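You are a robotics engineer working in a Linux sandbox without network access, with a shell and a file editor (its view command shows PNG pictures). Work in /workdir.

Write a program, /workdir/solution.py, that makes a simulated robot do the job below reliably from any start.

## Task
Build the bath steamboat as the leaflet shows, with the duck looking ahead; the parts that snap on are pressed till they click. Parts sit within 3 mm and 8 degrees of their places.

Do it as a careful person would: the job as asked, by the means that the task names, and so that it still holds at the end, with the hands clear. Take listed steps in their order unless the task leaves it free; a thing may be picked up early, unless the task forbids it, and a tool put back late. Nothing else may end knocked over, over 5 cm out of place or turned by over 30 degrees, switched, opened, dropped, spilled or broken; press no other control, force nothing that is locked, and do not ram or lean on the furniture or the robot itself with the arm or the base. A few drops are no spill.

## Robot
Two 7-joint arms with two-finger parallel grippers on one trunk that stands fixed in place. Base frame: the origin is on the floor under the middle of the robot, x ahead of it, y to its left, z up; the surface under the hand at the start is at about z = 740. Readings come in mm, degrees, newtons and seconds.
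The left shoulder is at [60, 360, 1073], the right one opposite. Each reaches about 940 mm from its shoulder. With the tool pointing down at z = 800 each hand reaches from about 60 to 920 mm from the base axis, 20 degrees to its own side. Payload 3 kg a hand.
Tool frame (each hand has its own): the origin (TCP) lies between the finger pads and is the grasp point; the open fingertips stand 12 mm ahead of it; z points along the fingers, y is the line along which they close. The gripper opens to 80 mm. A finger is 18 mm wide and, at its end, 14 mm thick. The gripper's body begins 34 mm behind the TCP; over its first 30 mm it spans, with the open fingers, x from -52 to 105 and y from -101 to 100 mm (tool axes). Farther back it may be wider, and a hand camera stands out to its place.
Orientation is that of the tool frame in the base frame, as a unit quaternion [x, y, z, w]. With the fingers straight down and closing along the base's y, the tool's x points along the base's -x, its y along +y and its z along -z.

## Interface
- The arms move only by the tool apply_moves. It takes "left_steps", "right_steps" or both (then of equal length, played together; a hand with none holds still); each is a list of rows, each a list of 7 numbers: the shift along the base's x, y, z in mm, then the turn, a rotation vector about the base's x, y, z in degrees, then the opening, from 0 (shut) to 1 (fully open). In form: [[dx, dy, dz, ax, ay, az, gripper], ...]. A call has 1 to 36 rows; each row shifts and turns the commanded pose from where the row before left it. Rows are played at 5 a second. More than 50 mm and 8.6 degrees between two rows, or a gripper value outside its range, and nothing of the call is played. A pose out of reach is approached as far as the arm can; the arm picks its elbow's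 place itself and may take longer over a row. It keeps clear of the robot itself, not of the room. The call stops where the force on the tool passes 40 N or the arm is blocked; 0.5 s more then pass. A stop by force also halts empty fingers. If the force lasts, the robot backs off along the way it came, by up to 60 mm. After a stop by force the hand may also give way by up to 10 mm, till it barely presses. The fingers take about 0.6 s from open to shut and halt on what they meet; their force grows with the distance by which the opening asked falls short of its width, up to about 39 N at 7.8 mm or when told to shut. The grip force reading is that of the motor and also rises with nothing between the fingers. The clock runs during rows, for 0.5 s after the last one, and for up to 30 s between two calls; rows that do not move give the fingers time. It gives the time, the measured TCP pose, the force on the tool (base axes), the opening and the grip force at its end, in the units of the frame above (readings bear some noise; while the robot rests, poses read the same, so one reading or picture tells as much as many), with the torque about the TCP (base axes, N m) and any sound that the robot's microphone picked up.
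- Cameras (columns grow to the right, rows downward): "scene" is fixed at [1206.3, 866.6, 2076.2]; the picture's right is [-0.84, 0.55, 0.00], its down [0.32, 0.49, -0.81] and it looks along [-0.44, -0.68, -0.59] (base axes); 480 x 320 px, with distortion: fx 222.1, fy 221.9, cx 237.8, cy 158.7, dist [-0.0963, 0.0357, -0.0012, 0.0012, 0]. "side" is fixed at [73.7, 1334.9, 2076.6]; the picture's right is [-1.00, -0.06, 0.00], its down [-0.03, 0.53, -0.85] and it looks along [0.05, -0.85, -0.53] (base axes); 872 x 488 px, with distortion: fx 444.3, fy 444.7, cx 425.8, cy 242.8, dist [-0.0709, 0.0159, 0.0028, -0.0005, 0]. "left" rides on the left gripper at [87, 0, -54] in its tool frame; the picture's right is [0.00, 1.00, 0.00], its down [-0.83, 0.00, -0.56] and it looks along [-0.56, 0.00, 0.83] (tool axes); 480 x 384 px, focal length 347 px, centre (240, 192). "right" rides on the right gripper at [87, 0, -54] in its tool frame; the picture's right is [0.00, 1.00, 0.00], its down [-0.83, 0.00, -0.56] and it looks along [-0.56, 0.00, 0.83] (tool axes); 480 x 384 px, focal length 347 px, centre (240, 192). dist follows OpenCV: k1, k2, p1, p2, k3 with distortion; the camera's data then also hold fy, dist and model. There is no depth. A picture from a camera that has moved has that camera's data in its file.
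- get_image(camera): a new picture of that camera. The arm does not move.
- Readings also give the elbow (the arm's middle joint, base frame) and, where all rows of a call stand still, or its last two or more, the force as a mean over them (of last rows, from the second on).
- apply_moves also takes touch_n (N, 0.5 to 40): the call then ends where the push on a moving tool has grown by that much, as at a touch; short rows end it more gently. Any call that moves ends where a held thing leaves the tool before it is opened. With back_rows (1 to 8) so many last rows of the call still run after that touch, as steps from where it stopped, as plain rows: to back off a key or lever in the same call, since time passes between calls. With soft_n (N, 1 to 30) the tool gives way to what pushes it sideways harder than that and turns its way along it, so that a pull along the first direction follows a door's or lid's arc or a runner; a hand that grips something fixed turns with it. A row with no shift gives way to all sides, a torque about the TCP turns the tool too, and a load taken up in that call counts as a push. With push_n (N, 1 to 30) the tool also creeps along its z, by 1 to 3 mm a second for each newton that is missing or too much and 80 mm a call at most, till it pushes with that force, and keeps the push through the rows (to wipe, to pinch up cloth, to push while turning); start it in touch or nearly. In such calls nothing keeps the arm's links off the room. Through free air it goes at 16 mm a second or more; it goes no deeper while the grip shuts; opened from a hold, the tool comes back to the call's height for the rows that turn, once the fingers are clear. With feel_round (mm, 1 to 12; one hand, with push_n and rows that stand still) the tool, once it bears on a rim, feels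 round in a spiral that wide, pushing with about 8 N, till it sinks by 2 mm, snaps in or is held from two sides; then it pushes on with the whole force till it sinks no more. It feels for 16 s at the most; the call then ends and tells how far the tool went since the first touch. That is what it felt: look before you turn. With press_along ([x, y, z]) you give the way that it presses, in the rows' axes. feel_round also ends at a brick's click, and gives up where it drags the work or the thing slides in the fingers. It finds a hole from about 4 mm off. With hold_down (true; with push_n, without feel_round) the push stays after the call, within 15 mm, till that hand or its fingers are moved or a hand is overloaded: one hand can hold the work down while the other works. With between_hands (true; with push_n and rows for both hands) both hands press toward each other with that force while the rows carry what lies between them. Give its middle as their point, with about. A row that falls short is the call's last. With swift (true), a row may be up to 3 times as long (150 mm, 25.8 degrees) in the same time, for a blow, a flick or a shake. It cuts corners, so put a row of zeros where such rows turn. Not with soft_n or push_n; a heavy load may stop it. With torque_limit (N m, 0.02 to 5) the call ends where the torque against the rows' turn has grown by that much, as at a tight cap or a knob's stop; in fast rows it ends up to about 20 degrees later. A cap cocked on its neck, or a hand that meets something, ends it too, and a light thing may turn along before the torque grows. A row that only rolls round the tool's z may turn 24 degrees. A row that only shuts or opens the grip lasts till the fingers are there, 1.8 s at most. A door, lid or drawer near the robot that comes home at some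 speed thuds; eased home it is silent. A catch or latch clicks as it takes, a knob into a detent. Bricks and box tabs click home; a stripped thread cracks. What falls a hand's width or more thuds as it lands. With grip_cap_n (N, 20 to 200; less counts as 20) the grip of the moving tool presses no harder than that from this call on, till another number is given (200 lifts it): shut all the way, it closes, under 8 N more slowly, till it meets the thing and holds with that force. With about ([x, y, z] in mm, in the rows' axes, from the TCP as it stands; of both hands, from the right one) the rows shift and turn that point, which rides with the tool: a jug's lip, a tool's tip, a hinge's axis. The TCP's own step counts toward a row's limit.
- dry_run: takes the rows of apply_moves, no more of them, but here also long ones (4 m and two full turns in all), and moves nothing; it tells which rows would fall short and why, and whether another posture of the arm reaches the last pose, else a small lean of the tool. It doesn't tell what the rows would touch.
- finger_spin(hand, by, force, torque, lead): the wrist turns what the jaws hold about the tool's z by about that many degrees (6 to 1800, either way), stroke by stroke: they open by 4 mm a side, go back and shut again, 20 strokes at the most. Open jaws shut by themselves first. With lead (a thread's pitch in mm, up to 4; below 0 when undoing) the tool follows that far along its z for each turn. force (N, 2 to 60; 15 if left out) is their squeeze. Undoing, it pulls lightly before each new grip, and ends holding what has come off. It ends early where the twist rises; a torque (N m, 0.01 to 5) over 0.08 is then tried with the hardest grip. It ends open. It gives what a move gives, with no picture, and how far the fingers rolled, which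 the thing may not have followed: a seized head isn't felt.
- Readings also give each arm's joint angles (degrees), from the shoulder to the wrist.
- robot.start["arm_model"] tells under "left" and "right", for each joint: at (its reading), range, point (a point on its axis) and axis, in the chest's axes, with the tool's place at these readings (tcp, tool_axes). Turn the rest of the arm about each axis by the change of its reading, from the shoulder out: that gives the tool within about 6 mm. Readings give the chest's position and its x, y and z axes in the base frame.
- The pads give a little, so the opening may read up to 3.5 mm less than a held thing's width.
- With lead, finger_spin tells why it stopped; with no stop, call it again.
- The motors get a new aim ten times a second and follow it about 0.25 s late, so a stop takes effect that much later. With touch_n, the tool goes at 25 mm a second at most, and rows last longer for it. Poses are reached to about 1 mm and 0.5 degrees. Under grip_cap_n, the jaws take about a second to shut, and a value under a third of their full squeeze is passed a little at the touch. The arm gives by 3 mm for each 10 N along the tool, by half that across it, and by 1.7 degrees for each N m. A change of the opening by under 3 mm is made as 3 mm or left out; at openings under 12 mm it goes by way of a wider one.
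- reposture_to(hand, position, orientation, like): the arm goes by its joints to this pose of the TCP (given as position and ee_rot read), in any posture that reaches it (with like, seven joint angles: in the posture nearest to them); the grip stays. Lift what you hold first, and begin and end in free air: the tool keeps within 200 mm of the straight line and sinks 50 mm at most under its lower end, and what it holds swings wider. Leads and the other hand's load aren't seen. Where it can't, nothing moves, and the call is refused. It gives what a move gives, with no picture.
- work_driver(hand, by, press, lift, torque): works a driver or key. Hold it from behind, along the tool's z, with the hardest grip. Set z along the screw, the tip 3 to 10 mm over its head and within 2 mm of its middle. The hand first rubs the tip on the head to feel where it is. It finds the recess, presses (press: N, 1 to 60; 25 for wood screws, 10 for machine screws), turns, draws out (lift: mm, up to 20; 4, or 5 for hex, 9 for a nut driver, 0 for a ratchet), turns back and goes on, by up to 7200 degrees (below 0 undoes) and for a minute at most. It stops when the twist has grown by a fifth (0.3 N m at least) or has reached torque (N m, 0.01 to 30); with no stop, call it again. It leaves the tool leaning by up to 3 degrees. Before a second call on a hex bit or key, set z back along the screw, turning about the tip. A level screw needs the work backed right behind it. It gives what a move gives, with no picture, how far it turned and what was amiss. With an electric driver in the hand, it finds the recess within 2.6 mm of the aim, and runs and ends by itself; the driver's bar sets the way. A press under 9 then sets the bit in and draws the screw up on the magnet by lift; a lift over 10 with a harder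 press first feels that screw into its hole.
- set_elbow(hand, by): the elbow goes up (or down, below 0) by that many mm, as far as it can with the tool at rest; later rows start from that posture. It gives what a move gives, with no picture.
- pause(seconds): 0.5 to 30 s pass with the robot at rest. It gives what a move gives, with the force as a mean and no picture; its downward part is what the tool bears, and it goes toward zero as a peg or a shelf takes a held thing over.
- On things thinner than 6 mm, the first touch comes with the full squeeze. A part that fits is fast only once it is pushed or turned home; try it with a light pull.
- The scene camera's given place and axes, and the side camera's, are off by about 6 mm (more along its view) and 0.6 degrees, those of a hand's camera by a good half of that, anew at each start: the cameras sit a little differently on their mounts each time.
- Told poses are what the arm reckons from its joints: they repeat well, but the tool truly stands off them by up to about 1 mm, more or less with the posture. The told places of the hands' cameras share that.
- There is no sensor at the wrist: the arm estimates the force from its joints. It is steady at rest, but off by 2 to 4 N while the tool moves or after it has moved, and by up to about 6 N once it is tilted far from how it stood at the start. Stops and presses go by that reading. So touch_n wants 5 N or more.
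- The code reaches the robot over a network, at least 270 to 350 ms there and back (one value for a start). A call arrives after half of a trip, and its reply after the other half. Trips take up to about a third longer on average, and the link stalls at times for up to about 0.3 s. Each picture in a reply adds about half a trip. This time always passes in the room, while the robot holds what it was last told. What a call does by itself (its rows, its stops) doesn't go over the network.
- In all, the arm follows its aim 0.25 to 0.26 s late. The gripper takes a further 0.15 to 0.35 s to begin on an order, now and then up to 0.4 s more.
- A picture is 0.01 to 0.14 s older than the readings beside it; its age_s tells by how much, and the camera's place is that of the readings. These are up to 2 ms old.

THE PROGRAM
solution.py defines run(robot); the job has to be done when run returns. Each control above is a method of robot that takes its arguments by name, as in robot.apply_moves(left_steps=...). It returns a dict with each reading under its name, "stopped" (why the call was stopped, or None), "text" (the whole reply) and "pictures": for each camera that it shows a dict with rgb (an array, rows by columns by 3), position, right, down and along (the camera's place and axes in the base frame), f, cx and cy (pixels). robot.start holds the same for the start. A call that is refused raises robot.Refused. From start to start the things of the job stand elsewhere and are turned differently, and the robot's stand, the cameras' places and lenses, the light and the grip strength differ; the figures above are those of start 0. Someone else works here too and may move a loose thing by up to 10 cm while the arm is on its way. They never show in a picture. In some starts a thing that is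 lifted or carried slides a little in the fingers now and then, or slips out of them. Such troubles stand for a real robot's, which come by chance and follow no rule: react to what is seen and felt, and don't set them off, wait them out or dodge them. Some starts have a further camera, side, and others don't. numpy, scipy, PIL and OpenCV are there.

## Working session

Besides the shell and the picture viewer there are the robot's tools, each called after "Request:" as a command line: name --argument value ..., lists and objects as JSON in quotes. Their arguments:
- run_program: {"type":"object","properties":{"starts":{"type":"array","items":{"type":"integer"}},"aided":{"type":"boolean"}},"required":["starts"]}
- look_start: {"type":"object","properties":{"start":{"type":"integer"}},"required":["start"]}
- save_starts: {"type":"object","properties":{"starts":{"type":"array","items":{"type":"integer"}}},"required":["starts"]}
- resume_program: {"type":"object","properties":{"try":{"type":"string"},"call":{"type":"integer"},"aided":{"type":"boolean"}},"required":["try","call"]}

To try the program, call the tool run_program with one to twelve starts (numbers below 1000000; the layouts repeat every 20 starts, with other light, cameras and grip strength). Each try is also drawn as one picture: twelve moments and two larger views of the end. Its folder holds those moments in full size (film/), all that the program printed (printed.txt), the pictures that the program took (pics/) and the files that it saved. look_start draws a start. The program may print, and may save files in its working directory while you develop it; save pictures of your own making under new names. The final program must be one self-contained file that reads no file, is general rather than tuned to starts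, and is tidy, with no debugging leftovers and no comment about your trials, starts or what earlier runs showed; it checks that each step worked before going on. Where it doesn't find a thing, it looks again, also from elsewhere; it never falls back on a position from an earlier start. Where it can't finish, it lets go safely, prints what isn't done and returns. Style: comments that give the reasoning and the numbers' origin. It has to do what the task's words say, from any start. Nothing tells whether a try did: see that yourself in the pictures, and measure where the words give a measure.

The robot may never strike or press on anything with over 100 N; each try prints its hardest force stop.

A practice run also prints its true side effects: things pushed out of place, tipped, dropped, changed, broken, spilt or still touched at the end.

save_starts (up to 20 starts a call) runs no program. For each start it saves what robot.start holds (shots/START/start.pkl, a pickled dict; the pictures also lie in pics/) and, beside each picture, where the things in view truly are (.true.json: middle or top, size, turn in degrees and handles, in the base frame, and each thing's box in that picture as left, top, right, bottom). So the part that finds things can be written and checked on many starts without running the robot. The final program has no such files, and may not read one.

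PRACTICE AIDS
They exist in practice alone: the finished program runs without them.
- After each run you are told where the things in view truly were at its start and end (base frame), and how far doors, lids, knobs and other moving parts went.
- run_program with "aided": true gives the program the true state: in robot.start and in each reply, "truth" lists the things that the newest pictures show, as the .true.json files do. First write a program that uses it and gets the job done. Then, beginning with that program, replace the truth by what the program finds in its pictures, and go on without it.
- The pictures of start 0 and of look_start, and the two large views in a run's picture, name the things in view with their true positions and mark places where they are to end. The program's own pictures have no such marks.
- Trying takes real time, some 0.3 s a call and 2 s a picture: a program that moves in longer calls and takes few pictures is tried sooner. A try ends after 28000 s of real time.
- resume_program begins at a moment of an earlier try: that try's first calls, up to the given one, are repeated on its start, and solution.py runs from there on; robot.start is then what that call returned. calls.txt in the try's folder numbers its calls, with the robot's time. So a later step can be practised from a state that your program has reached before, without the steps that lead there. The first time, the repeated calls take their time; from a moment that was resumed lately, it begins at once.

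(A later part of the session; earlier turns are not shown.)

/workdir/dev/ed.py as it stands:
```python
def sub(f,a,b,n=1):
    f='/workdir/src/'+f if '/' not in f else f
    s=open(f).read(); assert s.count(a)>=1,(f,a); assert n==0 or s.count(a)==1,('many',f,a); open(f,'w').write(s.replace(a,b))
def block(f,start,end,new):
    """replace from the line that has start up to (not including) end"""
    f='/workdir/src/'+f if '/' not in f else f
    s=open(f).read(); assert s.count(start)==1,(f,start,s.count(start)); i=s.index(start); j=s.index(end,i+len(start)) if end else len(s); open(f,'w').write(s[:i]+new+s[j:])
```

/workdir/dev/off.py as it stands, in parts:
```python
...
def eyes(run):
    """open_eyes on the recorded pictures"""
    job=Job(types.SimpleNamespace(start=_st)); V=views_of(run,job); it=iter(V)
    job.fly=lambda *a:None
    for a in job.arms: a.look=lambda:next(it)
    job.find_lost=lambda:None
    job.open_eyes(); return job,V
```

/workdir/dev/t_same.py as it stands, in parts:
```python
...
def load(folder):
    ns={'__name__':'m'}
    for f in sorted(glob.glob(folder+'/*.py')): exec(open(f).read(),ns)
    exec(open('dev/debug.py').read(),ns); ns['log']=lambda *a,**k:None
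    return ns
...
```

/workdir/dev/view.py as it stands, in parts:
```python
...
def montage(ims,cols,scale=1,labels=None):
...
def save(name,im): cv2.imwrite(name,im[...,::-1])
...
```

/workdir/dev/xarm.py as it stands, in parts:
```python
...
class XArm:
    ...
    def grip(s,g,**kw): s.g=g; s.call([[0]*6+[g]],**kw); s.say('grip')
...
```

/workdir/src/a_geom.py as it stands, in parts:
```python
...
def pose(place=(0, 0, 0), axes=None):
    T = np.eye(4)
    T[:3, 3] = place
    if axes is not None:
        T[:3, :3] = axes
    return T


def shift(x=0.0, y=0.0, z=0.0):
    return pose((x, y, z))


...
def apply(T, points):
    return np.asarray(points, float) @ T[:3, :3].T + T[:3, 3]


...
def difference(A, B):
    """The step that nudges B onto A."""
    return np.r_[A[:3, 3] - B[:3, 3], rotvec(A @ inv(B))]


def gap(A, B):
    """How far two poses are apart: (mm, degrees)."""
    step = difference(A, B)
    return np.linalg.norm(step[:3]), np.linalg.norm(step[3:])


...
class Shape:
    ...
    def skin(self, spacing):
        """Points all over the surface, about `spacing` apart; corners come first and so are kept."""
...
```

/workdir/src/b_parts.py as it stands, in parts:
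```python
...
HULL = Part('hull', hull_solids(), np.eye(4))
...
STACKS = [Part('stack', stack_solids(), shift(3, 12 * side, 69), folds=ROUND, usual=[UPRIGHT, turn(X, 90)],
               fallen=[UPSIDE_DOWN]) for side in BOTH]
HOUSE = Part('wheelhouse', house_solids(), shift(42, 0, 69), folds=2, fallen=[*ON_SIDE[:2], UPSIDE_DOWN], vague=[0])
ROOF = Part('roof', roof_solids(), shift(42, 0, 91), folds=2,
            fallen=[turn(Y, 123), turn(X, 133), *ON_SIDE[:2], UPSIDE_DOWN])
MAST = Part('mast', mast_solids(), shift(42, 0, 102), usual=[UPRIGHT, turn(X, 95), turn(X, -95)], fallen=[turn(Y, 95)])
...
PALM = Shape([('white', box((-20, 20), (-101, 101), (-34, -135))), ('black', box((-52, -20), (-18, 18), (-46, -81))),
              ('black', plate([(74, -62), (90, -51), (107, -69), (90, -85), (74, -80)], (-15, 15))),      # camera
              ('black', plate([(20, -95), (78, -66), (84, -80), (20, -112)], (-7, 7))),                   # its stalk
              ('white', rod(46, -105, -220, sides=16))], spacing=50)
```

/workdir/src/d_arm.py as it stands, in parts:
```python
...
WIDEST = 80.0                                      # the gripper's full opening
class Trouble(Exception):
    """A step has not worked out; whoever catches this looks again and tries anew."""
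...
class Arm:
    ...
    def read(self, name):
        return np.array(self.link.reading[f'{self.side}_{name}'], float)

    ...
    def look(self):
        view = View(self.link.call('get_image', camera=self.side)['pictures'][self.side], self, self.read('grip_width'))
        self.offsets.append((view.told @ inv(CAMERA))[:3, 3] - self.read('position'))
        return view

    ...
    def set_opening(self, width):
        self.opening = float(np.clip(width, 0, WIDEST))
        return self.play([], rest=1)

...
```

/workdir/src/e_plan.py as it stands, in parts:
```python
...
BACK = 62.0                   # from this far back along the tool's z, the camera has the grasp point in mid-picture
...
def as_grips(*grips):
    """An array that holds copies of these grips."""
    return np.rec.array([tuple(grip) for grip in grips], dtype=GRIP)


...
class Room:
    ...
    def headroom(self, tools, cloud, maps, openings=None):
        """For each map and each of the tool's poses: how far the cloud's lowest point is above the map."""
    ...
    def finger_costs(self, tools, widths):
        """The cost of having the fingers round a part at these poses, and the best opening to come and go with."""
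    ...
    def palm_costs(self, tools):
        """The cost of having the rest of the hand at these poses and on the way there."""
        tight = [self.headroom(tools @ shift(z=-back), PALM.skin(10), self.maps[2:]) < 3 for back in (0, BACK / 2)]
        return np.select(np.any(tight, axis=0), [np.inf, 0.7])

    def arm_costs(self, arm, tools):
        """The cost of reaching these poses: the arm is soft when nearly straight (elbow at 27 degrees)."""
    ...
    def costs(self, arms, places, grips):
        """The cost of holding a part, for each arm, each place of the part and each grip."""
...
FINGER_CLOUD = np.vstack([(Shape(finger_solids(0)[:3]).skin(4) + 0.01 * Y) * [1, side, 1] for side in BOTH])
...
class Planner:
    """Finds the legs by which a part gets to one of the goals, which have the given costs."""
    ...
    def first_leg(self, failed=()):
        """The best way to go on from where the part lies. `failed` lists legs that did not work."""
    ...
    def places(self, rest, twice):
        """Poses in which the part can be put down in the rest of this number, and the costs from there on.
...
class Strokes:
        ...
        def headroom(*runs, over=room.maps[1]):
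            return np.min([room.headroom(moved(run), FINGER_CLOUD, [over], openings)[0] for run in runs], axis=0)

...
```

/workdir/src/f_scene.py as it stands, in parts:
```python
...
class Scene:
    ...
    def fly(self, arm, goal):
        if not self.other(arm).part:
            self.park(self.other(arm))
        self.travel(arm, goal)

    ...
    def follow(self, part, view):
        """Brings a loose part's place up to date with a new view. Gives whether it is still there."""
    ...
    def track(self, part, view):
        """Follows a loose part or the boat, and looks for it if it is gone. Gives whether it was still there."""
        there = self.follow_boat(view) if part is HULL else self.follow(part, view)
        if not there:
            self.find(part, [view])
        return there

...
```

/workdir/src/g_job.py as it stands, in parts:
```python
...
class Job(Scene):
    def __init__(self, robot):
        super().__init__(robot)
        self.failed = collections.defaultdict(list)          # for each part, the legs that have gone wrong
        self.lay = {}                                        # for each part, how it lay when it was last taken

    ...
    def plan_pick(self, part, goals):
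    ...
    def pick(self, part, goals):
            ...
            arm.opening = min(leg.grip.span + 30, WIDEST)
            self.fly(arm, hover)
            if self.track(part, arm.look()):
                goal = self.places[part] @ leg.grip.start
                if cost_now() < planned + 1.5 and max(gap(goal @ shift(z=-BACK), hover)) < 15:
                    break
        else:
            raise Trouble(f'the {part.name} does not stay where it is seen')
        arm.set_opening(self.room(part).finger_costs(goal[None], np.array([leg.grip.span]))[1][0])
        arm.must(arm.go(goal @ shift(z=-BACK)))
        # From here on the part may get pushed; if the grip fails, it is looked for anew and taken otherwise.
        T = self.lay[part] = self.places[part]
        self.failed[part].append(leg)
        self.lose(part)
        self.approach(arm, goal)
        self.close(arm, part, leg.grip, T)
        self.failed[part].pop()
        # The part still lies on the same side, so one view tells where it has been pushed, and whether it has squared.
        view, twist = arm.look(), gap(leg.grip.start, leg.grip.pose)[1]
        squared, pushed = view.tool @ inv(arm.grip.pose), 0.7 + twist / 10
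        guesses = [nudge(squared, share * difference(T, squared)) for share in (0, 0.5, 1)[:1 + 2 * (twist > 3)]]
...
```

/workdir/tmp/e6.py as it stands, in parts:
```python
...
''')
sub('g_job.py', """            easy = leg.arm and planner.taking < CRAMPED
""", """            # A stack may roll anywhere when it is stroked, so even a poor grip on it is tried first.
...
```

```bash
cd /workdir && cat src/f_scene.py
```

```text
# ======================================================================================
# Keeping track of where everything is
# ======================================================================================

CLEAR = 28.0                  # air under the hand and its load while it travels
CLOSE = (6, 4, 2.5, 1.5, 1)   # the reaches of a fit to a thing whose place is known to a few mm
# The big and plain parts are looked for first, so that they can't be taken for the small ones.
SEARCH_ORDER = [DECK, CABIN, WHEEL, MOTOR, DUCK, HOUSE, ROOF, RING, *STACKS, WINDER, BALLAST, MAST]
# Rounds of looks over one arm's half of the table: the camera's x, its ys, its height and its lean outward.
SURVEYS = [(690, (490, 290, 90), 400, 7), (720, (580, 410, 240, 70), 330, 12), (560, (500, 300, 100), 330, 25)]
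CAMERA_LEAN = 34              # the camera looks this far off the tool's z
# How a hand may be turned to look at something, best first: yaw from the arm's bearing, and pitch.
FROM_ABOVE = [(0, -25), (90, -30), (-90, -30), (0, -10), (150, -45), (0, 10), (0, 25)]
FROM_ASIDE = [(90, 0), (-70, 0), (45, 10), (-40, 20), (0, 30)]
ACROSS = [(yaw, pitch) for pitch in (10, -5, 25) for yaw in (90, -90, 130, -130)]        # yaw from an earlier view


def aimed(target, yaw, pitch, distance):
    """The tool's pose from which its camera has the target in mid-picture."""
    R = turn(Z, yaw) @ turn(Y, -pitch) @ DOWN
    return shift(*(target - apply(R @ CAMERA, distance * Z))) @ R


def on_table(T):
    """The hull's pose T, set level and onto the table."""
    return shift(*T[:2, 3], TABLE) @ turn(Z, heading(T[:3, 0]))


class Scene:
    """The arms, the table and the places of the parts, with the looks that keep these up to date."""

    def __init__(self, robot):
        self.link = Link(robot)
        self.arms = [Arm(self.link, side) for side in ('left', 'right')]
        self.table = None
        self.places = {}            # of all parts but those that are held or lost
        self.sights = {}            # for each loose part, views that show it as it lies now
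        self.lost = {}              # for each lost part, where it was last
        self.built = []
        self.boat_heights = None    # a map of the boat, made when it is needed

    def things(self, *without):
        return [(part, T) for part, T in self.places.items() if part not in without]

    def screens(self, *without):
        """All that may hide a part, but for the fingers of the hand that looks."""
        held = [(arm.part, arm.tool @ inv(arm.grip.pose)) for arm in self.arms if arm.part not in (None, *without)]
        return self.table.trays + self.things(*without) + held

    def room(self, *without):
        return Room(self.table, self.things(*without))

    def other(self, arm):
        return self.arms[self.arms[0] is arm]

    def floor(self, points):
        """The height of what a loose part would lie on at these points: table, tray or boat."""
        if self.boat_heights is None:
            self.boat_heights = np.zeros(FINE.size)
            raise_heights(self.boat_heights, Boat(*self.built), self.places[HULL])
            self.boat_heights = cv2.erode(self.boat_heights, FINE.disc(4))          # nothing lies on a thin wall
        return np.maximum(self.table.floor(points), self.boat_heights[FINE.index(points)])

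    def may_lie_at(self, point):
        """Whatever looks like a part but is off the table or out of reach is something else."""
        reach = min(np.linalg.norm((point - arm.chain.shoulder)[:2]) for arm in self.arms)
        return self.table.holds(point) and reach < 950

    def set_boat(self, T):
        self.places.update({part: T @ part.seat for part in (HULL, *self.built)})
        self.boat_heights = None

    def set_loose(self, part, T, views):
        corners = apply(T, part.corners)
        self.places[part] = shift(z=max(0, (self.table.floor(corners) - corners[:, 2]).max())) @ T
        self.sights[part] = [view for view in views if off_centre(view, apply(T, part.middle)) < 0.85][:4]

    # ---- Getting about ----

    def park(self, arm):
        """Beside the robot, where the other arm never comes."""
        goal = shift(420, 540 * np.sign(arm.chain.shoulder[1]), TABLE + 280) @ DOWN
        if gap(arm.tool, goal)[0] > 20:
            self.travel(arm, goal)

    def fly(self, arm, goal):
        if not self.other(arm).part:
            self.park(self.other(arm))
        self.travel(arm, goal)

    def travel(self, arm, goal):
        """Takes the hand to a pose in free air: straight up, across above everything, and straight down."""
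        arm.raise_elbow()
        joints = arm.chain.solve(goal[None])[0][0]
        way = arm.way_to(goal, joints)
        if self.table:
            load = apply(inv(arm.grip.pose), arm.part.skin(10)) if arm.part else np.zeros((0, 3))
            needed = way[:, 2, 3] + CLEAR - self.room().clearance(way, load)
            # No dips on the way, and some lead, since the arm cuts corners.
            needed = cv2.dilate(needed[:, None], np.ones((5, 1)))[:, 0]
            arch = np.minimum(np.maximum.accumulate(needed), np.maximum.accumulate(needed[::-1])[::-1])
            way[:, 2, 3] = np.maximum(way[:, 2, 3], arch)
        step = 25 if arm.part else 40
        rows = [*line(arm.tool, way[0], step), way[0], *paced(way, step), way[-1], *line(way[-1], goal, step)]
        arm.must(arm.play(rows, rest=1))
        if max(gap(arm.tool, goal)) > 5:             # the arm's own choice of elbow has led it into a limit
            arm.go(shift(z=60) @ arm.tool)
            arm.reposture(shift(z=60) @ way[-1], joints)
        arm.settle(goal, within=2)

    def look_at(self, arms, target, distance, aims, facing=None):
        """A list with a view of the target by the first of the aims (yaw, pitch) that is in easy reach, if any is."""
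        room, choices = self.room(), []
        for arm in arms:
            bearing = heading(target - arm.chain.shoulder) if facing is None else facing
            inward = np.sign(arm.chain.shoulder[1])
            tools = np.array([aimed(target, bearing + inward * yaw, pitch, distance) for yaw, pitch in aims])
            tools[:, 2, 3] += np.maximum(CLEAR - room.clearance(tools), 0)
            costs = room.arm_costs(arm, tools) + 0.5 * np.arange(len(aims))
            choices.append((costs.min(), arm, tools[costs.argmin()]))
        cost, arm, tool = min(choices, key=lambda choice: choice[0])
        if np.isinf(cost):
            return []
        arm.opening = arm.opening if arm.part else WIDEST
        self.fly(arm, tool)
        return [arm.look()]

    # ---- Looking for things ----

    def survey(self, x, ys, height, lean):
        views = []
        for arm, side in zip(self.arms, BOTH):
            arm.opening = arm.opening if arm.part else WIDEST
            for y in ys:
                R = turn(Y, -lean) @ turn(Z, 90 * side) @ turn(Y, CAMERA_LEAN) @ DOWN
                tool = shift(x, y * side, TABLE + height) @ R @ shift(*-CAMERA[:3, 3])
                if arm.chain.solve(tool[None])[1][0] < 1:
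                    self.fly(arm, tool)
                    views.append(arm.look())
            if arm.wood is None:
                arm.wood = wood_colour([view for view in views if view.arm is arm])
        return views

    def set_camera(self, arm, hull, surveyed):
        """Finds how the arm's camera truly sits on its mount, which is told to about 4 mm. Gives the hull's pose.

        Views from three sides tell an error of the mount from an error of the hull's place."""
        views = [view for yaw in (-80, 0, 90) for view in self.look_at(
            [arm], apply(hull, HULL.middle), 260, [(yaw, 0), (yaw, 15), (yaw, -15), (yaw / 2, 15), (yaw / 2, 30)])]
        views += [view for view in surveyed if view.arm is arm and off_centre(view, hull[:3, 3]) < 1]
        for guess in [(0, 0), (0, -5), (0, 5), (-5, 0), (5, 0)]:
            arm.mount, arm.level = shift(*guess), np.eye(4)
            T, edges = fit(HULL, hull, views, near(hull, [20, 20, 3, 0.5, 0.5, 10]), (8, 8, 5, 3, 2, 1.5, 1.5), arm=arm)
            log('camera', arm.side, guess, difference(arm.mount, np.eye(4)), T[2, 3] - TABLE, edges * 100)
            if edges.min() > 0.5 and abs(T[2, 3] - TABLE) < 5:
                arm.level = shift(z=TABLE - T[2, 3])
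                return arm.level @ T
        arm.mount = np.eye(4)
        raise Trouble('the views of the hull do not agree')

    def open_eyes(self):
        """Finds the hull, sets both cameras true on it, and finds all the rest."""
        views = []
        for survey in SURVEYS:
            views += self.survey(*survey)
            hull = search(HULL, views, [], lambda points: np.full(len(points), TABLE), lambda point: True)
            if hull is not None:
                break
        else:
            raise Trouble('the hull is not to be seen')
        hull = on_table(hull)
        self.table, self.places = Table(views, hull), {}
        self.set_boat(hull)
        for arm in self.arms[::-1]:
            hull = self.set_camera(arm, hull, views)
        self.table = Table(views, hull)
        self.set_boat(hull)
        for part in SEARCH_ORDER:
            self.seek(part, views, fallen=False)
        for part in SEARCH_ORDER:
            if part not in self.places:
                self.find(part, views)

    def seek(self, part, views, fallen=True):
        if part is HULL:
            T = search(Boat(*self.built), views, self.screens(HULL, *self.built), self.table.floor, self.may_lie_at)
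            if T is not None:
                self.set_boat(T)
        else:
            T = search(part, views, self.screens(part), self.floor, self.may_lie_at, fallen)
            if T is not None:
                self.set_loose(part, T, views)
        return T is not None

    def outlooks(self, spot):
        """Ever wider sets of new views: first round the spot where a thing was last, then of the whole table."""
        if spot is not None:
            for aims, distance in ((FROM_ABOVE, 280), (FROM_ASIDE, 330)):
                for view in self.look_at(self.arms, spot * (X + Y) + TABLE * Z, distance, aims):
                    self.table.recover_tray(view, self.things(), spot)
                    yield [view]
        for survey in SURVEYS:
            yield self.survey(*survey)

    def lose(self, part, spot=None):
        self.lost[part] = apply(self.places[part], part.middle) if spot is None else spot
        if part is not HULL:
            self.places.pop(part, None)

    def find(self, part, views=()):
        """Looks for a part that is not where it was thought to be."""
        if part in self.places:
            self.lose(part)
        for views in itertools.chain([views], self.outlooks(self.lost.get(part))):
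            if views and self.seek(part, views):
                log('found', part, self.places[part][:3, 3], self.places[part][2, :3], len(views))
                return
        raise Trouble(f'the {part.name} is not to be seen')

    # ---- Following things whose place is about known ----

    def follow(self, part, view):
        """Brings a loose part's place up to date with a new view. Gives whether it is still there."""
        self.table.follow_trays(view, self.things())
        T0, views, others = self.places[part], [view, *self.sights[part]], self.screens(part)
        stuck = gap(T0, self.places[HULL] @ part.seat)[0] < 12          # part way into its seat, it rests on nothing
        prior = near(T0, [1, 1, 1, 3, 3, 5]) if stuck else resting(T0, part, self.floor)
        T, edges = fit(part, T0, views, prior, CLOSE, others)
        if edges[0] < 0.55 and not stuck:            # it may have been nudged since the older views were taken
            spot = apply(T0, part.middle)
            T0 = search(part, [view], others, self.floor, lambda point: np.linalg.norm(point - spot) < 30)
            nudged = T0 is not None and fit(part, T0, [view], resting(T0, part, self.floor), CLOSE[3:], others)
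            if nudged and nudged[1][0] > edges[0] + 0.1:
                (T, edges), views = nudged, [view]
        evidence = Evidence(view, part, others)
        matched = evidence.weigh(T)[1]
        if part is HOUSE and part in self.lost:      # it may have fallen upside down, which only its windows tell
            T0 = T @ shift(*part.middle) @ UPSIDE_DOWN @ shift(*-part.middle)
            over = fit(part, T0, views, near(T0, [2] * 6), CLOSE[2:], others)
            log('over', edges[0] * 100, matched * 100, over[1][0] * 100, evidence.weigh(over[0])[1] * 100)
            if over[1][0] + evidence.weigh(over[0])[1] > edges[0] + matched + 0.05:
                T, edges = over
        log('follow', part, T, self.places[part], edges, matched, view=view, others=others)
        # Glare may take the colour, or shade the edges. Steel may take on the colour of what it mirrors.
        if edges[0] + matched / 3 > 0.62 or part is BALLAST and edges[0] > 0.53:
            self.set_loose(part, T, views)
            return True
        return False

    def inspect(self, part):
        """A close look at a loose part from above."""
        for view in self.look_at(self.arms, apply(self.places[part], part.middle), 190, FROM_ABOVE):
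            self.track(part, view)

    def track(self, part, view):
        """Follows a loose part or the boat, and looks for it if it is gone. Gives whether it was still there."""
        there = self.follow_boat(view) if part is HULL else self.follow(part, view)
        if not there:
            self.find(part, [view])
        return there

    def follow_boat(self, view):
        """The same for the boat."""
        boat, others, upright = Boat(*self.built), self.screens(HULL, *self.built), on_table(self.places[HULL])
        for reaches in (CLOSE[1:], (14, 10, 8, *CLOSE)):
            T, edges = fit(boat, upright, [view], near(upright, [10, 10, 0.7, 0.3, 0.3, 6]), reaches, others)
            log('boat', boat, T, upright, edges, 0, view=view, others=others)
            if edges[0] > 0.45:
                self.set_boat(T)
                return True
        return False

    def in_hand(self, arm, view, guesses, doubt, frame, reaches=CLOSE[1:]):
        """Fits the held part from each of these poses. Gives the best score and the grip's pose that goes with it."""
        other = self.other(arm)
        others = [(fingers(round(float(other.read('grip_width')))), other.tool)]
        T, edges = max((fit(arm.part, T0, [view], near(T0, doubt, frame), reaches, others) for T0 in guesses),
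                       key=lambda found: found[1][0])
        log('held', arm.part, T, view.tool @ inv(arm.grip.pose), edges, 0, view=view, others=others)
        return edges[0], inv(T) @ view.tool

    def follow_held(self, arm, view):
        """Sees if the part has slid in the fingers.

        One view from so near tells depth and pitch badly, so the pose that was measured when the part
        was taken is kept unless another one suits the picture far better, or the picture pulls hard at it."""
        stays, grip = self.in_hand(arm, view, [view.tool @ inv(arm.grip.pose)], [0.3] * 6, view.tool, reaches=(1.5, 1))
        pulled = gap(inv(grip), inv(arm.grip.pose))[0] > 1.1
        if stays < 0.55 or pulled:
            down = unit(-view.tool[2, :3] * (X + Z))
            guesses = [view.tool @ shift(*slid * down) @ turn(Y, angle) @ inv(arm.grip.pose)
                       for slid in range(0, 21, 4) for angle in (0, -10, 10)]
            score, grip = self.in_hand(arm, view, guesses, [1.5, 0.5, 1.5, 1, 3, 1], view.tool)
            if score > stays + (0.02 if pulled else 0.15):
                log('SLID', difference(inv(grip), inv(arm.grip.pose)))
                arm.grip.pose = grip

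    def follow_flag(self, arm, view):
        """The mast can roll between the pads. Its flag shows no clear edges there, so its green is matched."""
        T, green = view.tool @ inv(arm.grip.pose), 1 + PALETTE.index('green')
        odds = Evidence(view, MAST, [], fallen=False).maps[green]
        score, roll = max((odds[view.paint([(MAST, T @ turn(Z, roll))]) == green].sum(), roll)
                          for roll in range(-16, 17))
        log('flag', score, roll)
        if score > 30:                               # else the fingers hide it
            arm.grip.pose = turn(Z, -roll) @ arm.grip.pose
```

```bash
cd /workdir && cat tmp/t4.py; cat tmp/m.py; cat dev/off.py; cat dev/res.py; ls runs/037_start404/; ls runs/037_start404/pics | tail -40
```

```text
exec(open('dev/off.py').read())
job=job_of('runs/029_start24',436)
def show(part,T,room):
    print(apply(T,part.middle), heading(T[:3,2]))
    P=Planner(room,job.arms,part,T,job.places[HULL]@part.seat@part.twins); leg=P.first_leg(); print(leg.cost,leg.kind,P.taking)
    G=P.grips.copy(); G.pose,G.width=G.start,G.span
    c=room.costs(job.arms,T[None],G)[:,0].min(0)+G.cost
    seen=set()
    for k in np.argsort(c)[:300]:
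        key=(round(gap(P.grips.pose[k],G.start[k])[1]),round(P.grips.width[k]))
        if not np.isfinite(c[k]) or key in seen or len(seen)>5: continue
        seen.add(key); t=(T@G.pose[k])[None]; a=job.arms[1]
        print(f'  c{c[k]:.1f} grip{G.cost[k]:.1f} arm{room.arm_costs(a,t)[0]:.1f} fing{room.finger_costs(t,G.width[[k]])[0][0]:.1f} palm{room.palm_costs(t)[0]:.1f} tilt{angle_between(t[0,:3,2],-Z):.0f} w{P.grips.width[k]:.0f} tw{gap(P.grips.pose[k],G.start[k])[1]:.0f}',t[0,:3,3],a.chain.solve(t)[0][0])
part=STACKS[0]; T=job.places[part]
show(part,T,job.room(*STACKS))
m=apply(T,part.middle)
for x,y,yaw in [(950,-400,0),(960,-400,0),(974,-411,10)]:
    show(part,shift(x,y,m[2])@turn(Z,yaw-25.5)@shift(*-m)@T,job.room(*STACKS))
import sys,cv2; sys.path.insert(0,'dev'); from view import *
ns=[413,417,424,426]
save('tmp/v.png',montage([cv2.imread(f'runs/036_start344/pics/{n}_right.png')[...,::-1] for n in ns],4,0.9,ns))
# offline helper: job with a restored state
import types,sys,os,pickle,glob
for f in sorted(glob.glob('src/*.py')): exec(open(f).read())
exec(open('dev/debug.py').read())
_say=print
_st=pickle.load(open('shots/0/start.pkl','rb'))
def job_of(run,n=10**6):
    job=Job(types.SimpleNamespace(start=_st)); _restore(job,run,n); return job
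def log(kind,*a,**k): print('   ',kind,*[getattr(x,'name',x) for x in a if not isinstance(x,Job)])
def pick_cost(job,room,part,T):
    G=grips_for(part,T[2,:3]); G.pose,G.width=G.start,G.span
    c=(room.costs(job.arms,T[None],G)[:,0]+G.cost).min(0); return round(c.min(),1),round(G.width[c.argmin()],1)
import json
def views_of(run,job):
    V=[]
    for f in sorted(glob.glob(run+'/pics/*.png')):
        n,side=os.path.basename(f)[:-4].split('_')
        if n=='000' or side not in('left','right'): continue
        d=json.load(open(f[:-4]+'.json')); d['rgb']=cv2.imread(f)[...,::-1].copy()
        v=View(d,job.arms[side=='right'],80); v.n=int(n); V.append(v)
    return V
def eyes(run):
    """open_eyes on the recorded pictures"""
    job=Job(types.SimpleNamespace(start=_st)); V=views_of(run,job); it=iter(V)
    job.fly=lambda *a:None
    for a in job.arms: a.look=lambda:next(it)
    job.find_lost=lambda:None
    job.open_eyes(); return job,V


# ---- development only: go on from a saved state ----
def run(robot):
    robot = _Spy(robot)
    job = Job(robot)
    _restore(job, '/workdir/runs/031_start23', 320)
    job.link.heard['snap'] = 1
    rec = [r for r in pickle.load(open('/workdir/runs/031_start23/crops.pkl', 'rb'))[1] if r['n'] == 350 and r['kind'] == 'held'][0]
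    arm = job.arms[0]; arm.opening = 0; arm.part = DUCK; job.places.pop(DUCK, None); job.lay[DUCK] = np.eye(4)
    g = inv(rec['T0']) @ rec['tool']
    arm.grip = as_grips((g, 27.2, g, 27.2, 0, 0))[0]
    try:
        job.put_on(arm, job.places[HULL] @ DUCK.seat)
    finally: pickle.dump((_D['crops'], _D['rec']), open('crops.pkl', 'wb'))
    print(open('log.txt').read())
calls.txt
film
film.png
pics
printed.txt
solution.py
525_right.json
525_right.png
527_right.json
527_right.png
530_right.json
530_right.png
532_right.json
532_right.png
534_right.json
534_right.png
536_right.json
536_right.png
540_right.json
540_right.png
545_right.json
545_right.png
547_right.json
547_right.png
549_right.json
549_right.png
551_right.json
551_right.png
553_right.json
553_right.png
556_right.json
556_right.png
560_right.json
560_right.png
564_right.json
564_right.png
566_right.json
566_right.png
568_right.json
568_right.png
570_right.json
570_right.png
573_right.json
573_right.png
575_right.json
575_right.png
```

```bash
cd /workdir && export OPENBLAS_NUM_THREADS=1 && sed -n 258,280p src/e_plan.py; cat > tmp/m.py <<'E'
import sys,cv2; sys.path.insert(0,'dev'); from view import *
ns=[430,433,435,437,440,443,446,450]
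save('tmp/v.png',montage([cv2.imread(f'runs/037_start404/pics/{n}_right.png')[...,::-1] for n in ns],4,0.9,ns))
E
python tmp/m.py; sed -n 380,400p runs/037_start404/calls.txt | cut -c1-250; cat runs/037_start404/printed.txt; python - <<'E'
import json,numpy as np
for n in [430,433,435,437,440,443,446,450]:
    d=json.load(open(f'/workdir/runs/037_start404/pics/{n}_right.json'))
    print(n,np.round(d['position'],1),np.round(d['along'],2),np.round(d['right'],2))
E
```

```text
        ranks = costs.min(0)
        ok = np.isfinite(ranks)
        ranks[ok] += self.room.finger_costs(self.goals[0] @ self.grips.pose[ok], self.grips.width[ok])[0]
        some = np.union1d(thinned(costs.min(0), self.grips, 250), thinned(ranks, self.grips, 100, each=1))
        return self.best(self.grips[some], costs[:, some])

    def held_leg(self, arm, planned):
        """The best way to go on for an arm that holds the part. The margins allow for a grip a little off its plan."""
        distance, angle = gap(arm.grip.pose, planned.pose)
        grips = as_grips(arm.grip, planned) if distance < 1.6 and angle < 3 else as_grips(arm.grip)
        return self.best(grips, np.array([[0 if a is arm else np.inf] * len(grips) for a in self.arms]))

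    def aside(self, arm):
        """A pose in which the arm can be rid of its part: lying properly if it can, else as it hangs under the hand."""
        spots = self.room.spots(arm.chain.shoulder)
        for rests, drops in ((self.rests, [0, 3]), ([DOWN @ inv(arm.grip.pose)], [0, 4, 10, 20, 40])):
            for drop in drops:
                places = shift(z=drop) @ laid(self.part, rests, spots)
                costs = self.room.costs([arm], places, as_grips(arm.grip)).ravel()
                if np.isfinite(costs).any():
                    return places[costs.argmin()]
        raise Trouble(f'there is no room to lay the {self.part.name} down')

380 758.6 s get_image
381 770.4 s set_elbow
382 775.9 s apply_moves
383 783.2 s apply_moves
384 783.5 s get_image
385 797.4 s apply_moves
386 797.7 s get_image
387 810.2 s apply_moves
388 810.5 s get_image
389 825.3 s apply_moves
390 825.6 s get_image
391 839.9 s apply_moves
392 840.2 s get_image
393 860.7 s apply_moves
394 862.3 s apply_moves
395 862.6 s get_image
396 864.8 s pause
397 869.6 s apply_moves
398 869.9 s get_image
399 890.7 s apply_moves
400 893.1 s apply_moves
Mishap: the stack does not stay where it is seen.
Mishap: the stack does not stay where it is seen.
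Mishap: the stack does not stay where it is seen.
Mishap: the stack does not stay where it is seen.
Mishap: the stack does not stay where it is seen.
Mishap: the stack does not stay where it is seen.
Mishap: the stack does not stay where it is seen.
Mishap: the stack does not stay where it is seen.
Giving up: 8 tries have failed. Not done: stack, wheelhouse, roof, mast
430 [ 908.  -382.2  896.8] [ 0.19 -0.   -0.98] [ 0.01 -1.    0.  ]
433 [ 911.1 -381.5  897.5] [ 0.18  0.   -0.98] [ 0.01 -1.    0.  ]
435 [ 910.4 -382.   897.2] [ 0.18  0.   -0.98] [ 0.01 -1.    0.  ]
437 [ 911.5 -381.8  898.1] [ 0.17  0.   -0.99] [ 0.01 -1.   -0.  ]
440 [ 913.5 -381.7  897.6] [ 0.16  0.   -0.99] [ 0.01 -1.   -0.  ]
443 [ 792.9 -382.3  801. ] [ 0.94  0.   -0.34] [-0.  1. -0.]
446 [ 658.6  -63.9 1037.2] [ 0.03 -0.06 -1.  ] [0.91 0.41 0.  ]
450 [ 911.1 -381.2  898. ] [ 0.17  0.01 -0.99] [ 0.01 -1.   -0.01]
```

View /workdir/tmp/v.png

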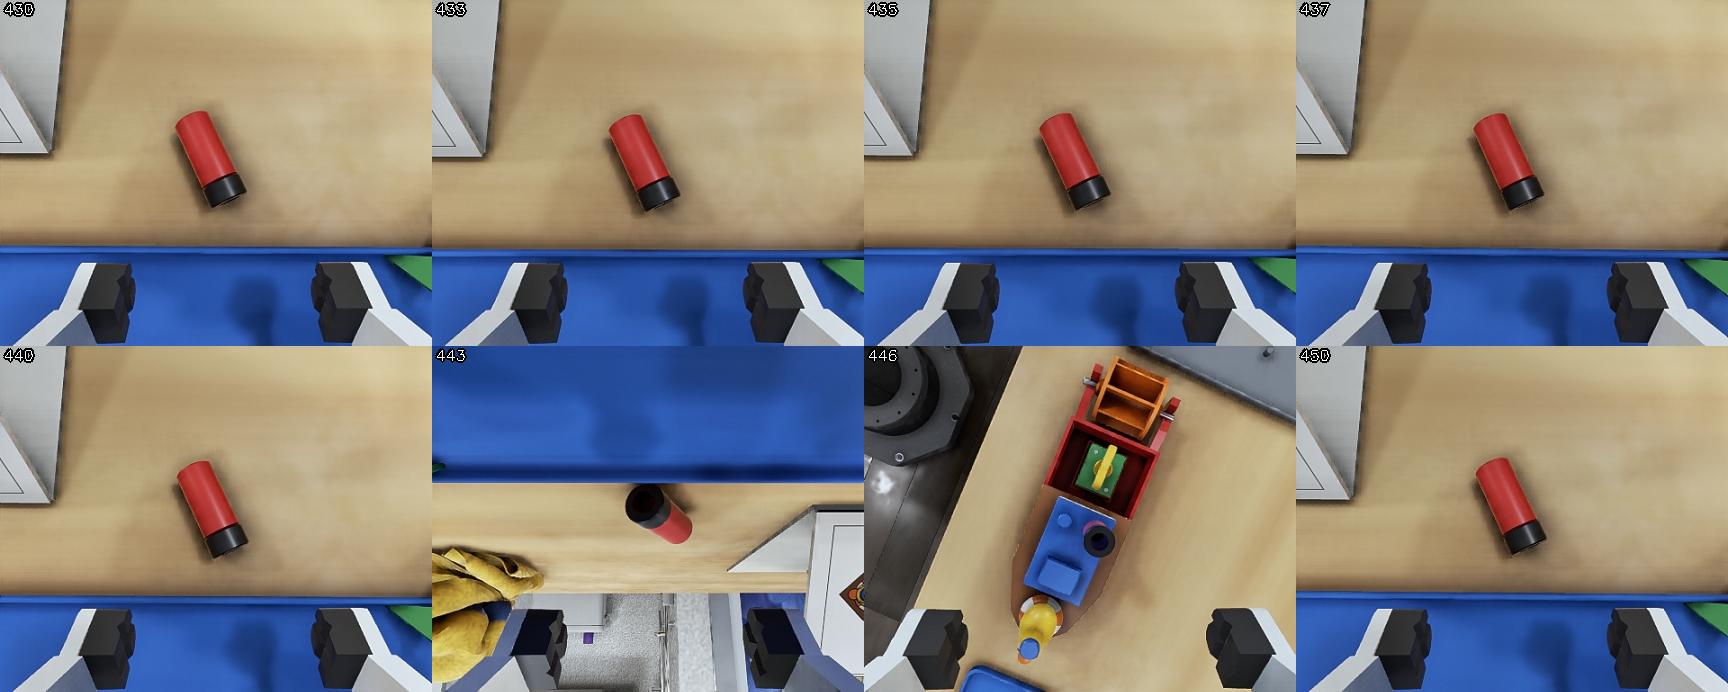

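```bash
cd /workdir && export OPENBLAS_NUM_THREADS=1 && cat > tmp/t5.py <<'E'
exec(open('dev/off.py').read())
run='runs/037_start404'
_l=log
def log(*a,**k): pass
job,V=eyes(run)
pickle.dump(0,open('tmp/x.pkl','wb'))
byn={v.n:v for v in V}
print([v.n for v in V if v.n>400][:30])
for p in STACKS: print(apply(job.places[p],p.middle))
far=max(STACKS,key=lambda p:job.places[p][0,3]); nearp=[p for p in STACKS if p is not far][0]
part=far
for p in list(job.places):
    if p not in (far,HULL,HOUSE,ROOF,MAST): job.places.pop(p)
print(job.places[HULL][:3,3])
seat=job.places[HULL]@part.seat@part.twins
for n in [430,433,435,437,440]:
    planner=Planner(job.room(part),job.arms,part,job.places[part],seat); leg=planner.first_leg()
    arm=leg.arm
    print('leg',leg.cost,leg.kind,planner.taking)
    if arm is None:
        job.follow(part,byn[n]); continue
    def cost_now():
        coming=as_grips(leg.grip); coming.pose,coming.width=coming.start,coming.span
        room=job.room(part); t=(job.places[part]@coming.pose[0])[None]
        print('    arm',room.arm_costs(arm,t),'fing',room.finger_costs(t,coming.width)[0],'palm',room.palm_costs(t),t[0,:3,3], room.headroom(t,FINGER_CLOUD,room.maps,coming.width+4).ravel(), [room.headroom(t @ shift(z=-back), PALM.skin(10), room.maps[2:]).ravel() for back in (0,31)])
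        return room.costs([arm],job.places[part][None],coming).min()
    planned,hover=cost_now(),job.places[part]@leg.grip.start@shift(z=-BACK)
    T0=job.places[part]
    ok=job.follow(part,byn[n])
    goal=job.places[part]@leg.grip.start
    print(n,ok,planned,cost_now(),gap(goal@shift(z=-BACK),hover),difference(job.places[part],T0), gap(hover,byn[n].tool))
E
time python tmp/t5.py 2>&1 | tail -40; cat src/c_seek.py | sed -n 1,50p
```

```text
[402, 404, 407, 426, 430, 433, 435, 437, 440, 443, 446, 450, 452, 454, 456, 459, 461, 466, 470, 472, 474, 476, 479, 481, 485, 488, 491, 493, 495, 497]
[ 940.8 -377.5  749.1]
[ 842.  -380.5  753.1]
[759.  -63.7 740. ]
leg 12.538958513579546 table 6.0208451079574825
    arm [3.2] fing [0.] palm [0.7] [ 929.  -382.3  755.1] [0.1 0.1 0.1 0.1] [array([4. , 1.5]), array([27.8, 23.2])]
    arm [3.3] fing [inf] palm [0.7] [ 929.8 -381.8  755.1] [-0.4 -0.4 -0.4 -0.4] [array([5.2, 3. ]), array([28.3, 24.4])]
430 True 4.94129630537942 inf (np.float64(1.3683869392974437), np.float64(0.7818811006565112)) [ 0.8  0.4 -0.2 -0.8 -0.  -0. ] (np.float64(0.6124693707469266), np.float64(0.11908315460652259))
leg 12.425871827174607 table 5.98791567258086
    arm [inf] fing [0.] palm [0.7] [ 929.9 -381.9  755.1] [0.1 0.1 0.1 0.1] [array([4., 2.]), array([28. , 23.6])]
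    arm [3.3] fing [inf] palm [0.] [ 929.9 -381.7  755.1] [-0.5 -0.5 -0.5 -0.5] [array([5.8, 3.5]), array([28.2, 24.9])]
433 True inf inf (np.float64(1.0607571790268118), np.float64(1.1689475082128817)) [ 0.1  0.1 -0.1 -1.1 -0.3  0. ] (np.float64(0.7642213659001854), np.float64(0.20612095695568633))
leg 12.33274353765957 table 5.927676946904478
    arm [inf] fing [0.] palm [0.7] [ 930.  -381.8  755.1] [0.1 0.1 0.1 0.1] [array([4.4, 2.2]), array([28.2, 23.8])]
    arm [inf] fing [inf] palm [0.] [ 929.8 -381.4  755.2] [-0.4 -0.4 -0.4 -0.4] [array([5.9, 3.8]), array([29.1, 25.4])]
435 True inf inf (np.float64(1.2007761736794778), np.float64(1.033105511410194)) [-0.2  0.3 -0.1 -1.  -0.1 -0. ] (np.float64(0.4163362051693959), np.float64(0.05505552630287975))
leg 12.138134618595691 table 5.7764659270114596
    arm [inf] fing [0.] palm [0.7] [ 929.8 -381.5  755.2] [0.2 0.2 0.2 0.2] [array([4.6, 2.5]), array([28.6, 24.3])]
    arm [inf] fing [inf] palm [0.] [ 929.9 -381.7  755.5] [-0.1 -0.1 -0.1 -0.1] [array([6.5, 4.3]), array([30.1, 26. ])]
437 True inf inf (np.float64(0.6945428997877375), np.float64(0.9512441917639644)) [ 0.1 -0.3 -0.  -0.9  0.  -0.1] (np.float64(0.6547652776341993), np.float64(0.4799542525202668))
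leg 11.219454970288302 table 5.623003298630987
    arm [inf] fing [0.] palm [0.] [ 929.9 -381.8  755.5] [0.4 0.4 0.4 0.4] [array([5.3, 3.1]), array([29.3, 25. ])]
    arm [inf] fing [0.] palm [0.] [ 930.  -381.7  755.8] [0.4 0.4 0.4 0.4] [array([6.7, 4.8]), array([30.3, 26.3])]
440 True inf inf (np.float64(0.7453695367482555), np.float64(0.5739501550643548)) [ 0.   0.1 -0.  -0.5  0.3  0. ] (np.float64(0.8566943036927598), np.float64(0.10387473729564656))


# ======================================================================================
# Finding parts
# ======================================================================================

def resting(T0, part, floor):
    """A prior for fit(): the part is about at T0, and lies on the floor in one of its ways.

    The last two give way if the pictures disagree, as for a part that leans on a rim."""
    loose, ups = near(T0, [20, 20, 10, 15, 15, 20]), part.ups.reshape(-1, 3)

    def prior(T):
        corners = apply(T, part.corners)
        above = corners[:, 2] - floor(corners)
        lowest = above.argmin()
        up = ups[(ups @ T[2, :3]).argmax()]
        if part.round and abs(up[2]) < 0.9:          # it can roll to any angle
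            up = up * Z + unit(T[2, :3] * (X + Y)) * np.hypot(*up[:2])
        askew = np.degrees(np.cross(T[:3, :3] @ up, Z))
        weights = 1 / np.hypot([0.7, 0.6, 0.6], [0.2 * above[lowest], *[0.3 * np.linalg.norm(askew)] * 2])
        weights[1:] *= abs(up[2]) > 0.9 or part not in (DUCK, WINDER, MAST)           # these rock on their sides
        slopes = np.vstack([step_slopes(Z[None], corners[[lowest]], T[:3, 3]), np.eye(6)[3:5]])
        return (np.vstack([loose(T)[0], slopes * weights[:, None]]),
                np.r_[loose(T)[1], np.r_[-above[lowest], askew[:2]] * weights])
    return prior


class Evidence:
    """How much each pixel of a view speaks for each colour of a part: the log of how much likelier
    it is as that colour than as a sample of its surroundings. What other things cover counts a bit against.

    A fallen part may lie on top of other things, so these then cover only where their own colours show."""

    def __init__(self, view, part, others, fallen=True):
        self.view, self.part = view, part
        self.scale = view.scale(view.on_level(view.centre, TABLE)[0])
        painted = view.paint(others)
        if fallen:
            painted = sum(cv2.dilate(np.uint8(painted == 1 + k), np.ones((5, 5))) * (view.match[colour] > 0.4)
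                          for k, colour in enumerate(PALETTE))
        self.open = cv2.dilate(painted + view.paint(view.screens), np.ones((3, 3))) == 0
        window = (int(4 * part.radius * self.scale) | 1,) * 2
        self.maps = {}
        for colour in set(part.colours):
            match = view.match[colour]
            stray = 0.25 if colour == 'steel' else 0.1           # steel may mirror anything
            odds = ((1 - stray) * match + stray) / (0.7 * cv2.blur(match * self.open, window) + 0.3)
            self.maps[1 + PALETTE.index(colour)] = np.where(self.open, np.log(odds), -0.1).astype('f')

real	1m9.186s
user	1m8.332s
sys	0m0.690s
```

```bash
cd /workdir && export OPENBLAS_NUM_THREADS=1 && cat dev/ed.py | head -30; grep -n "def gap" -A6 src/a_geom.py; grep -n "def twin_near" -A14 src/*.py; cat build.sh
```

```text
def sub(f,a,b,n=1):
    f='/workdir/src/'+f if '/' not in f else f
    s=open(f).read(); assert s.count(a)>=1,(f,a); assert n==0 or s.count(a)==1,('many',f,a); open(f,'w').write(s.replace(a,b))
def block(f,start,end,new):
    """replace from the line that has start up to (not including) end"""
    f='/workdir/src/'+f if '/' not in f else f
    s=open(f).read(); assert s.count(start)==1,(f,start,s.count(start)); i=s.index(start); j=s.index(end,i+len(start)) if end else len(s); open(f,'w').write(s[:i]+new+s[j:])
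76:def gap(A, B):
77-    """How far two poses are apart: (mm, degrees)."""
78-    step = difference(A, B)
79-    return np.linalg.norm(step[:3]), np.linalg.norm(step[3:])
80-
81-
82-def angle_between(a, b):
src/b_parts.py:134:    def twin_near(self, T, other):
src/b_parts.py-135-        """Of the poses that look like T, the one that is turned most like the other."""
src/b_parts.py-136-        return max((T @ twin for twin in self.twins), key=lambda A: (A[:3, :3] * other[:3, :3]).sum())
src/b_parts.py-137-
src/b_parts.py-138-
src/b_parts.py-139-ROUND = 24                    # a round part is tried every 15 degrees
src/b_parts.py-140-
src/b_parts.py-141-UPRIGHT, UPSIDE_DOWN = np.eye(4), turn(X, 180)
src/b_parts.py-142-ON_SIDE = [turn(X, 90), turn(Y, 90), turn(X, -90), turn(Y, -90)]
src/b_parts.py-143-
src/b_parts.py-144-HULL = Part('hull', hull_solids(), np.eye(4))
src/b_parts.py-145-MOTOR = Part('motor', motor_solids(), shift(-44, 0, 6), folds=2, fallen=[*ON_SIDE[:2], turn(Y, 127)])
src/b_parts.py-146-BALLAST = Part('ballast', ballast_solids(), shift(29, 0, 6), folds=2, flips=True, fallen=ON_SIDE[:2])
src/b_parts.py-147-WHEEL = Part('wheel', wheel_solids(), shift(-106, 0, 30) @ turn(X, 90), folds=ROUND, flips=True,
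src/b_parts.py-148-             usual=[turn(X, 90)], fallen=[turn(X, 38)], vague=[1])
#!/bin/sh
# build.sh dev [extra files] | build.sh final
if [ "$1" = final ]; then cat src/*.py | grep -v '^ *log(' > solution.py
else shift; cat src/*.py "$@" dev/debug.py > solution.py; fi
python -m py_compile solution.py && wc -l solution.py
```

```bash
cd /workdir && export OPENBLAS_NUM_THREADS=1 && python - <<'E'
exec(open('dev/ed.py').read())
block('g_job.py','        def cost_now():','        arm.set_opening(self.room(part).finger_costs(goal[None], np.array([leg.grip.span]))','''        def cost_now():
            coming = as_grips(leg.grip)
            coming.pose, coming.width = coming.start, coming.span
            return self.room(part).costs([arm], self.places[part][None], coming).min()

        # The plan is made anew till a look from just above the grip bears it out.
        for rounds in range(6):
            leg = self.plan_pick(part, goals)
            arm, T, hover = leg.arm, self.places[part], leg.grip.start @ shift(z=-BACK)
            planned, arm.opening = cost_now(), min(leg.grip.span + 30, WIDEST)
            self.fly(arm, T @ hover)
            if self.track(part, arm.look()):
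                if cost_now() < planned + 1.5 and max(gap(self.places[part] @ hover, T @ hover)) < 15:
                    T = self.places[part]
                    break
                # Fits scatter by about 0.5 mm and 1.5 degrees, which tips a grip that only just fits. Then the plan stands.
                if np.less(gap(self.places[part], T), (0.5 * rounds, 1.5 * rounds)).all():
                    break
        else:
            raise Trouble(f'the {part.name} does not stay where it is seen')
        goal, self.lay[part] = T @ leg.grip.start, T
''')
sub('g_job.py','''        T = self.lay[part] = self.places[part]
        self.failed''','''        self.failed''')
sub('g_job.py','''                # Fits scatter by about 0.5 mm and 1.5 degrees, which tips a grip that only just fits. Then the plan stands.
''','''                # Fits scatter by about 0.5 mm and 1.5 degrees; that alone must not rule out a grip that just fits.
''')
E
sed -n '/def pick/,/return leg/p' src/g_job.py; ./build.sh dev
```

```text
    def pick(self, part, goals):
        """Takes a part from where it lies. Gives the leg that this begins."""
        def cost_now():
            coming = as_grips(leg.grip)
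            coming.pose, coming.width = coming.start, coming.span
            return self.room(part).costs([arm], self.places[part][None], coming).min()

        # The plan is made anew till a look from just above the grip bears it out.
        for rounds in range(6):
            leg = self.plan_pick(part, goals)
            arm, T, hover = leg.arm, self.places[part], leg.grip.start @ shift(z=-BACK)
            planned, arm.opening = cost_now(), min(leg.grip.span + 30, WIDEST)
            self.fly(arm, T @ hover)
            if self.track(part, arm.look()):
                if cost_now() < planned + 1.5 and max(gap(self.places[part] @ hover, T @ hover)) < 15:
                    T = self.places[part]
                    break
                # Fits scatter by about 0.5 mm and 1.5 degrees; that alone must not rule out a grip that just fits.
                if np.less(gap(self.places[part], T), (0.5 * rounds, 1.5 * rounds)).all():
                    break
        else:
            raise Trouble(f'the {part.name} does not stay where it is seen')
        goal, self.lay[part] = T @ leg.grip.start, T
        arm.set_opening(self.room(part).finger_costs(goal[None], np.array([leg.grip.span]))[1][0])
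        arm.must(arm.go(goal @ shift(z=-BACK)))
        # From here on the part may get pushed; if the grip fails, it is looked for anew and taken otherwise.
        self.failed[part].append(leg)
        self.lose(part)
        self.approach(arm, goal)
        self.close(arm, part, leg.grip, T)
        self.failed[part].pop()
        # The part still lies on the same side, so one view tells where it has been pushed, and whether it has squared.
        view, twist = arm.look(), gap(leg.grip.start, leg.grip.pose)[1]
        squared, pushed = view.tool @ inv(arm.grip.pose), 0.7 + twist / 10
        guesses = [nudge(squared, share * difference(T, squared)) for share in (0, 0.5, 1)[:1 + 2 * (twist > 3)]]
        arm.grip.pose = self.in_hand(arm, view, guesses, [pushed, pushed, 0.2, 0.4, 0.4, 2 * pushed], np.eye(4))[1]
        slowly = shift(z=15) @ arm.tool
        arm.must(arm.play([*line(arm.tool, slowly, 4), *line(slowly, shift(z=40) @ arm.tool, 12)], rest=1))
        self.follow_held(arm, arm.look())
        return leg
2551 solution.py
```

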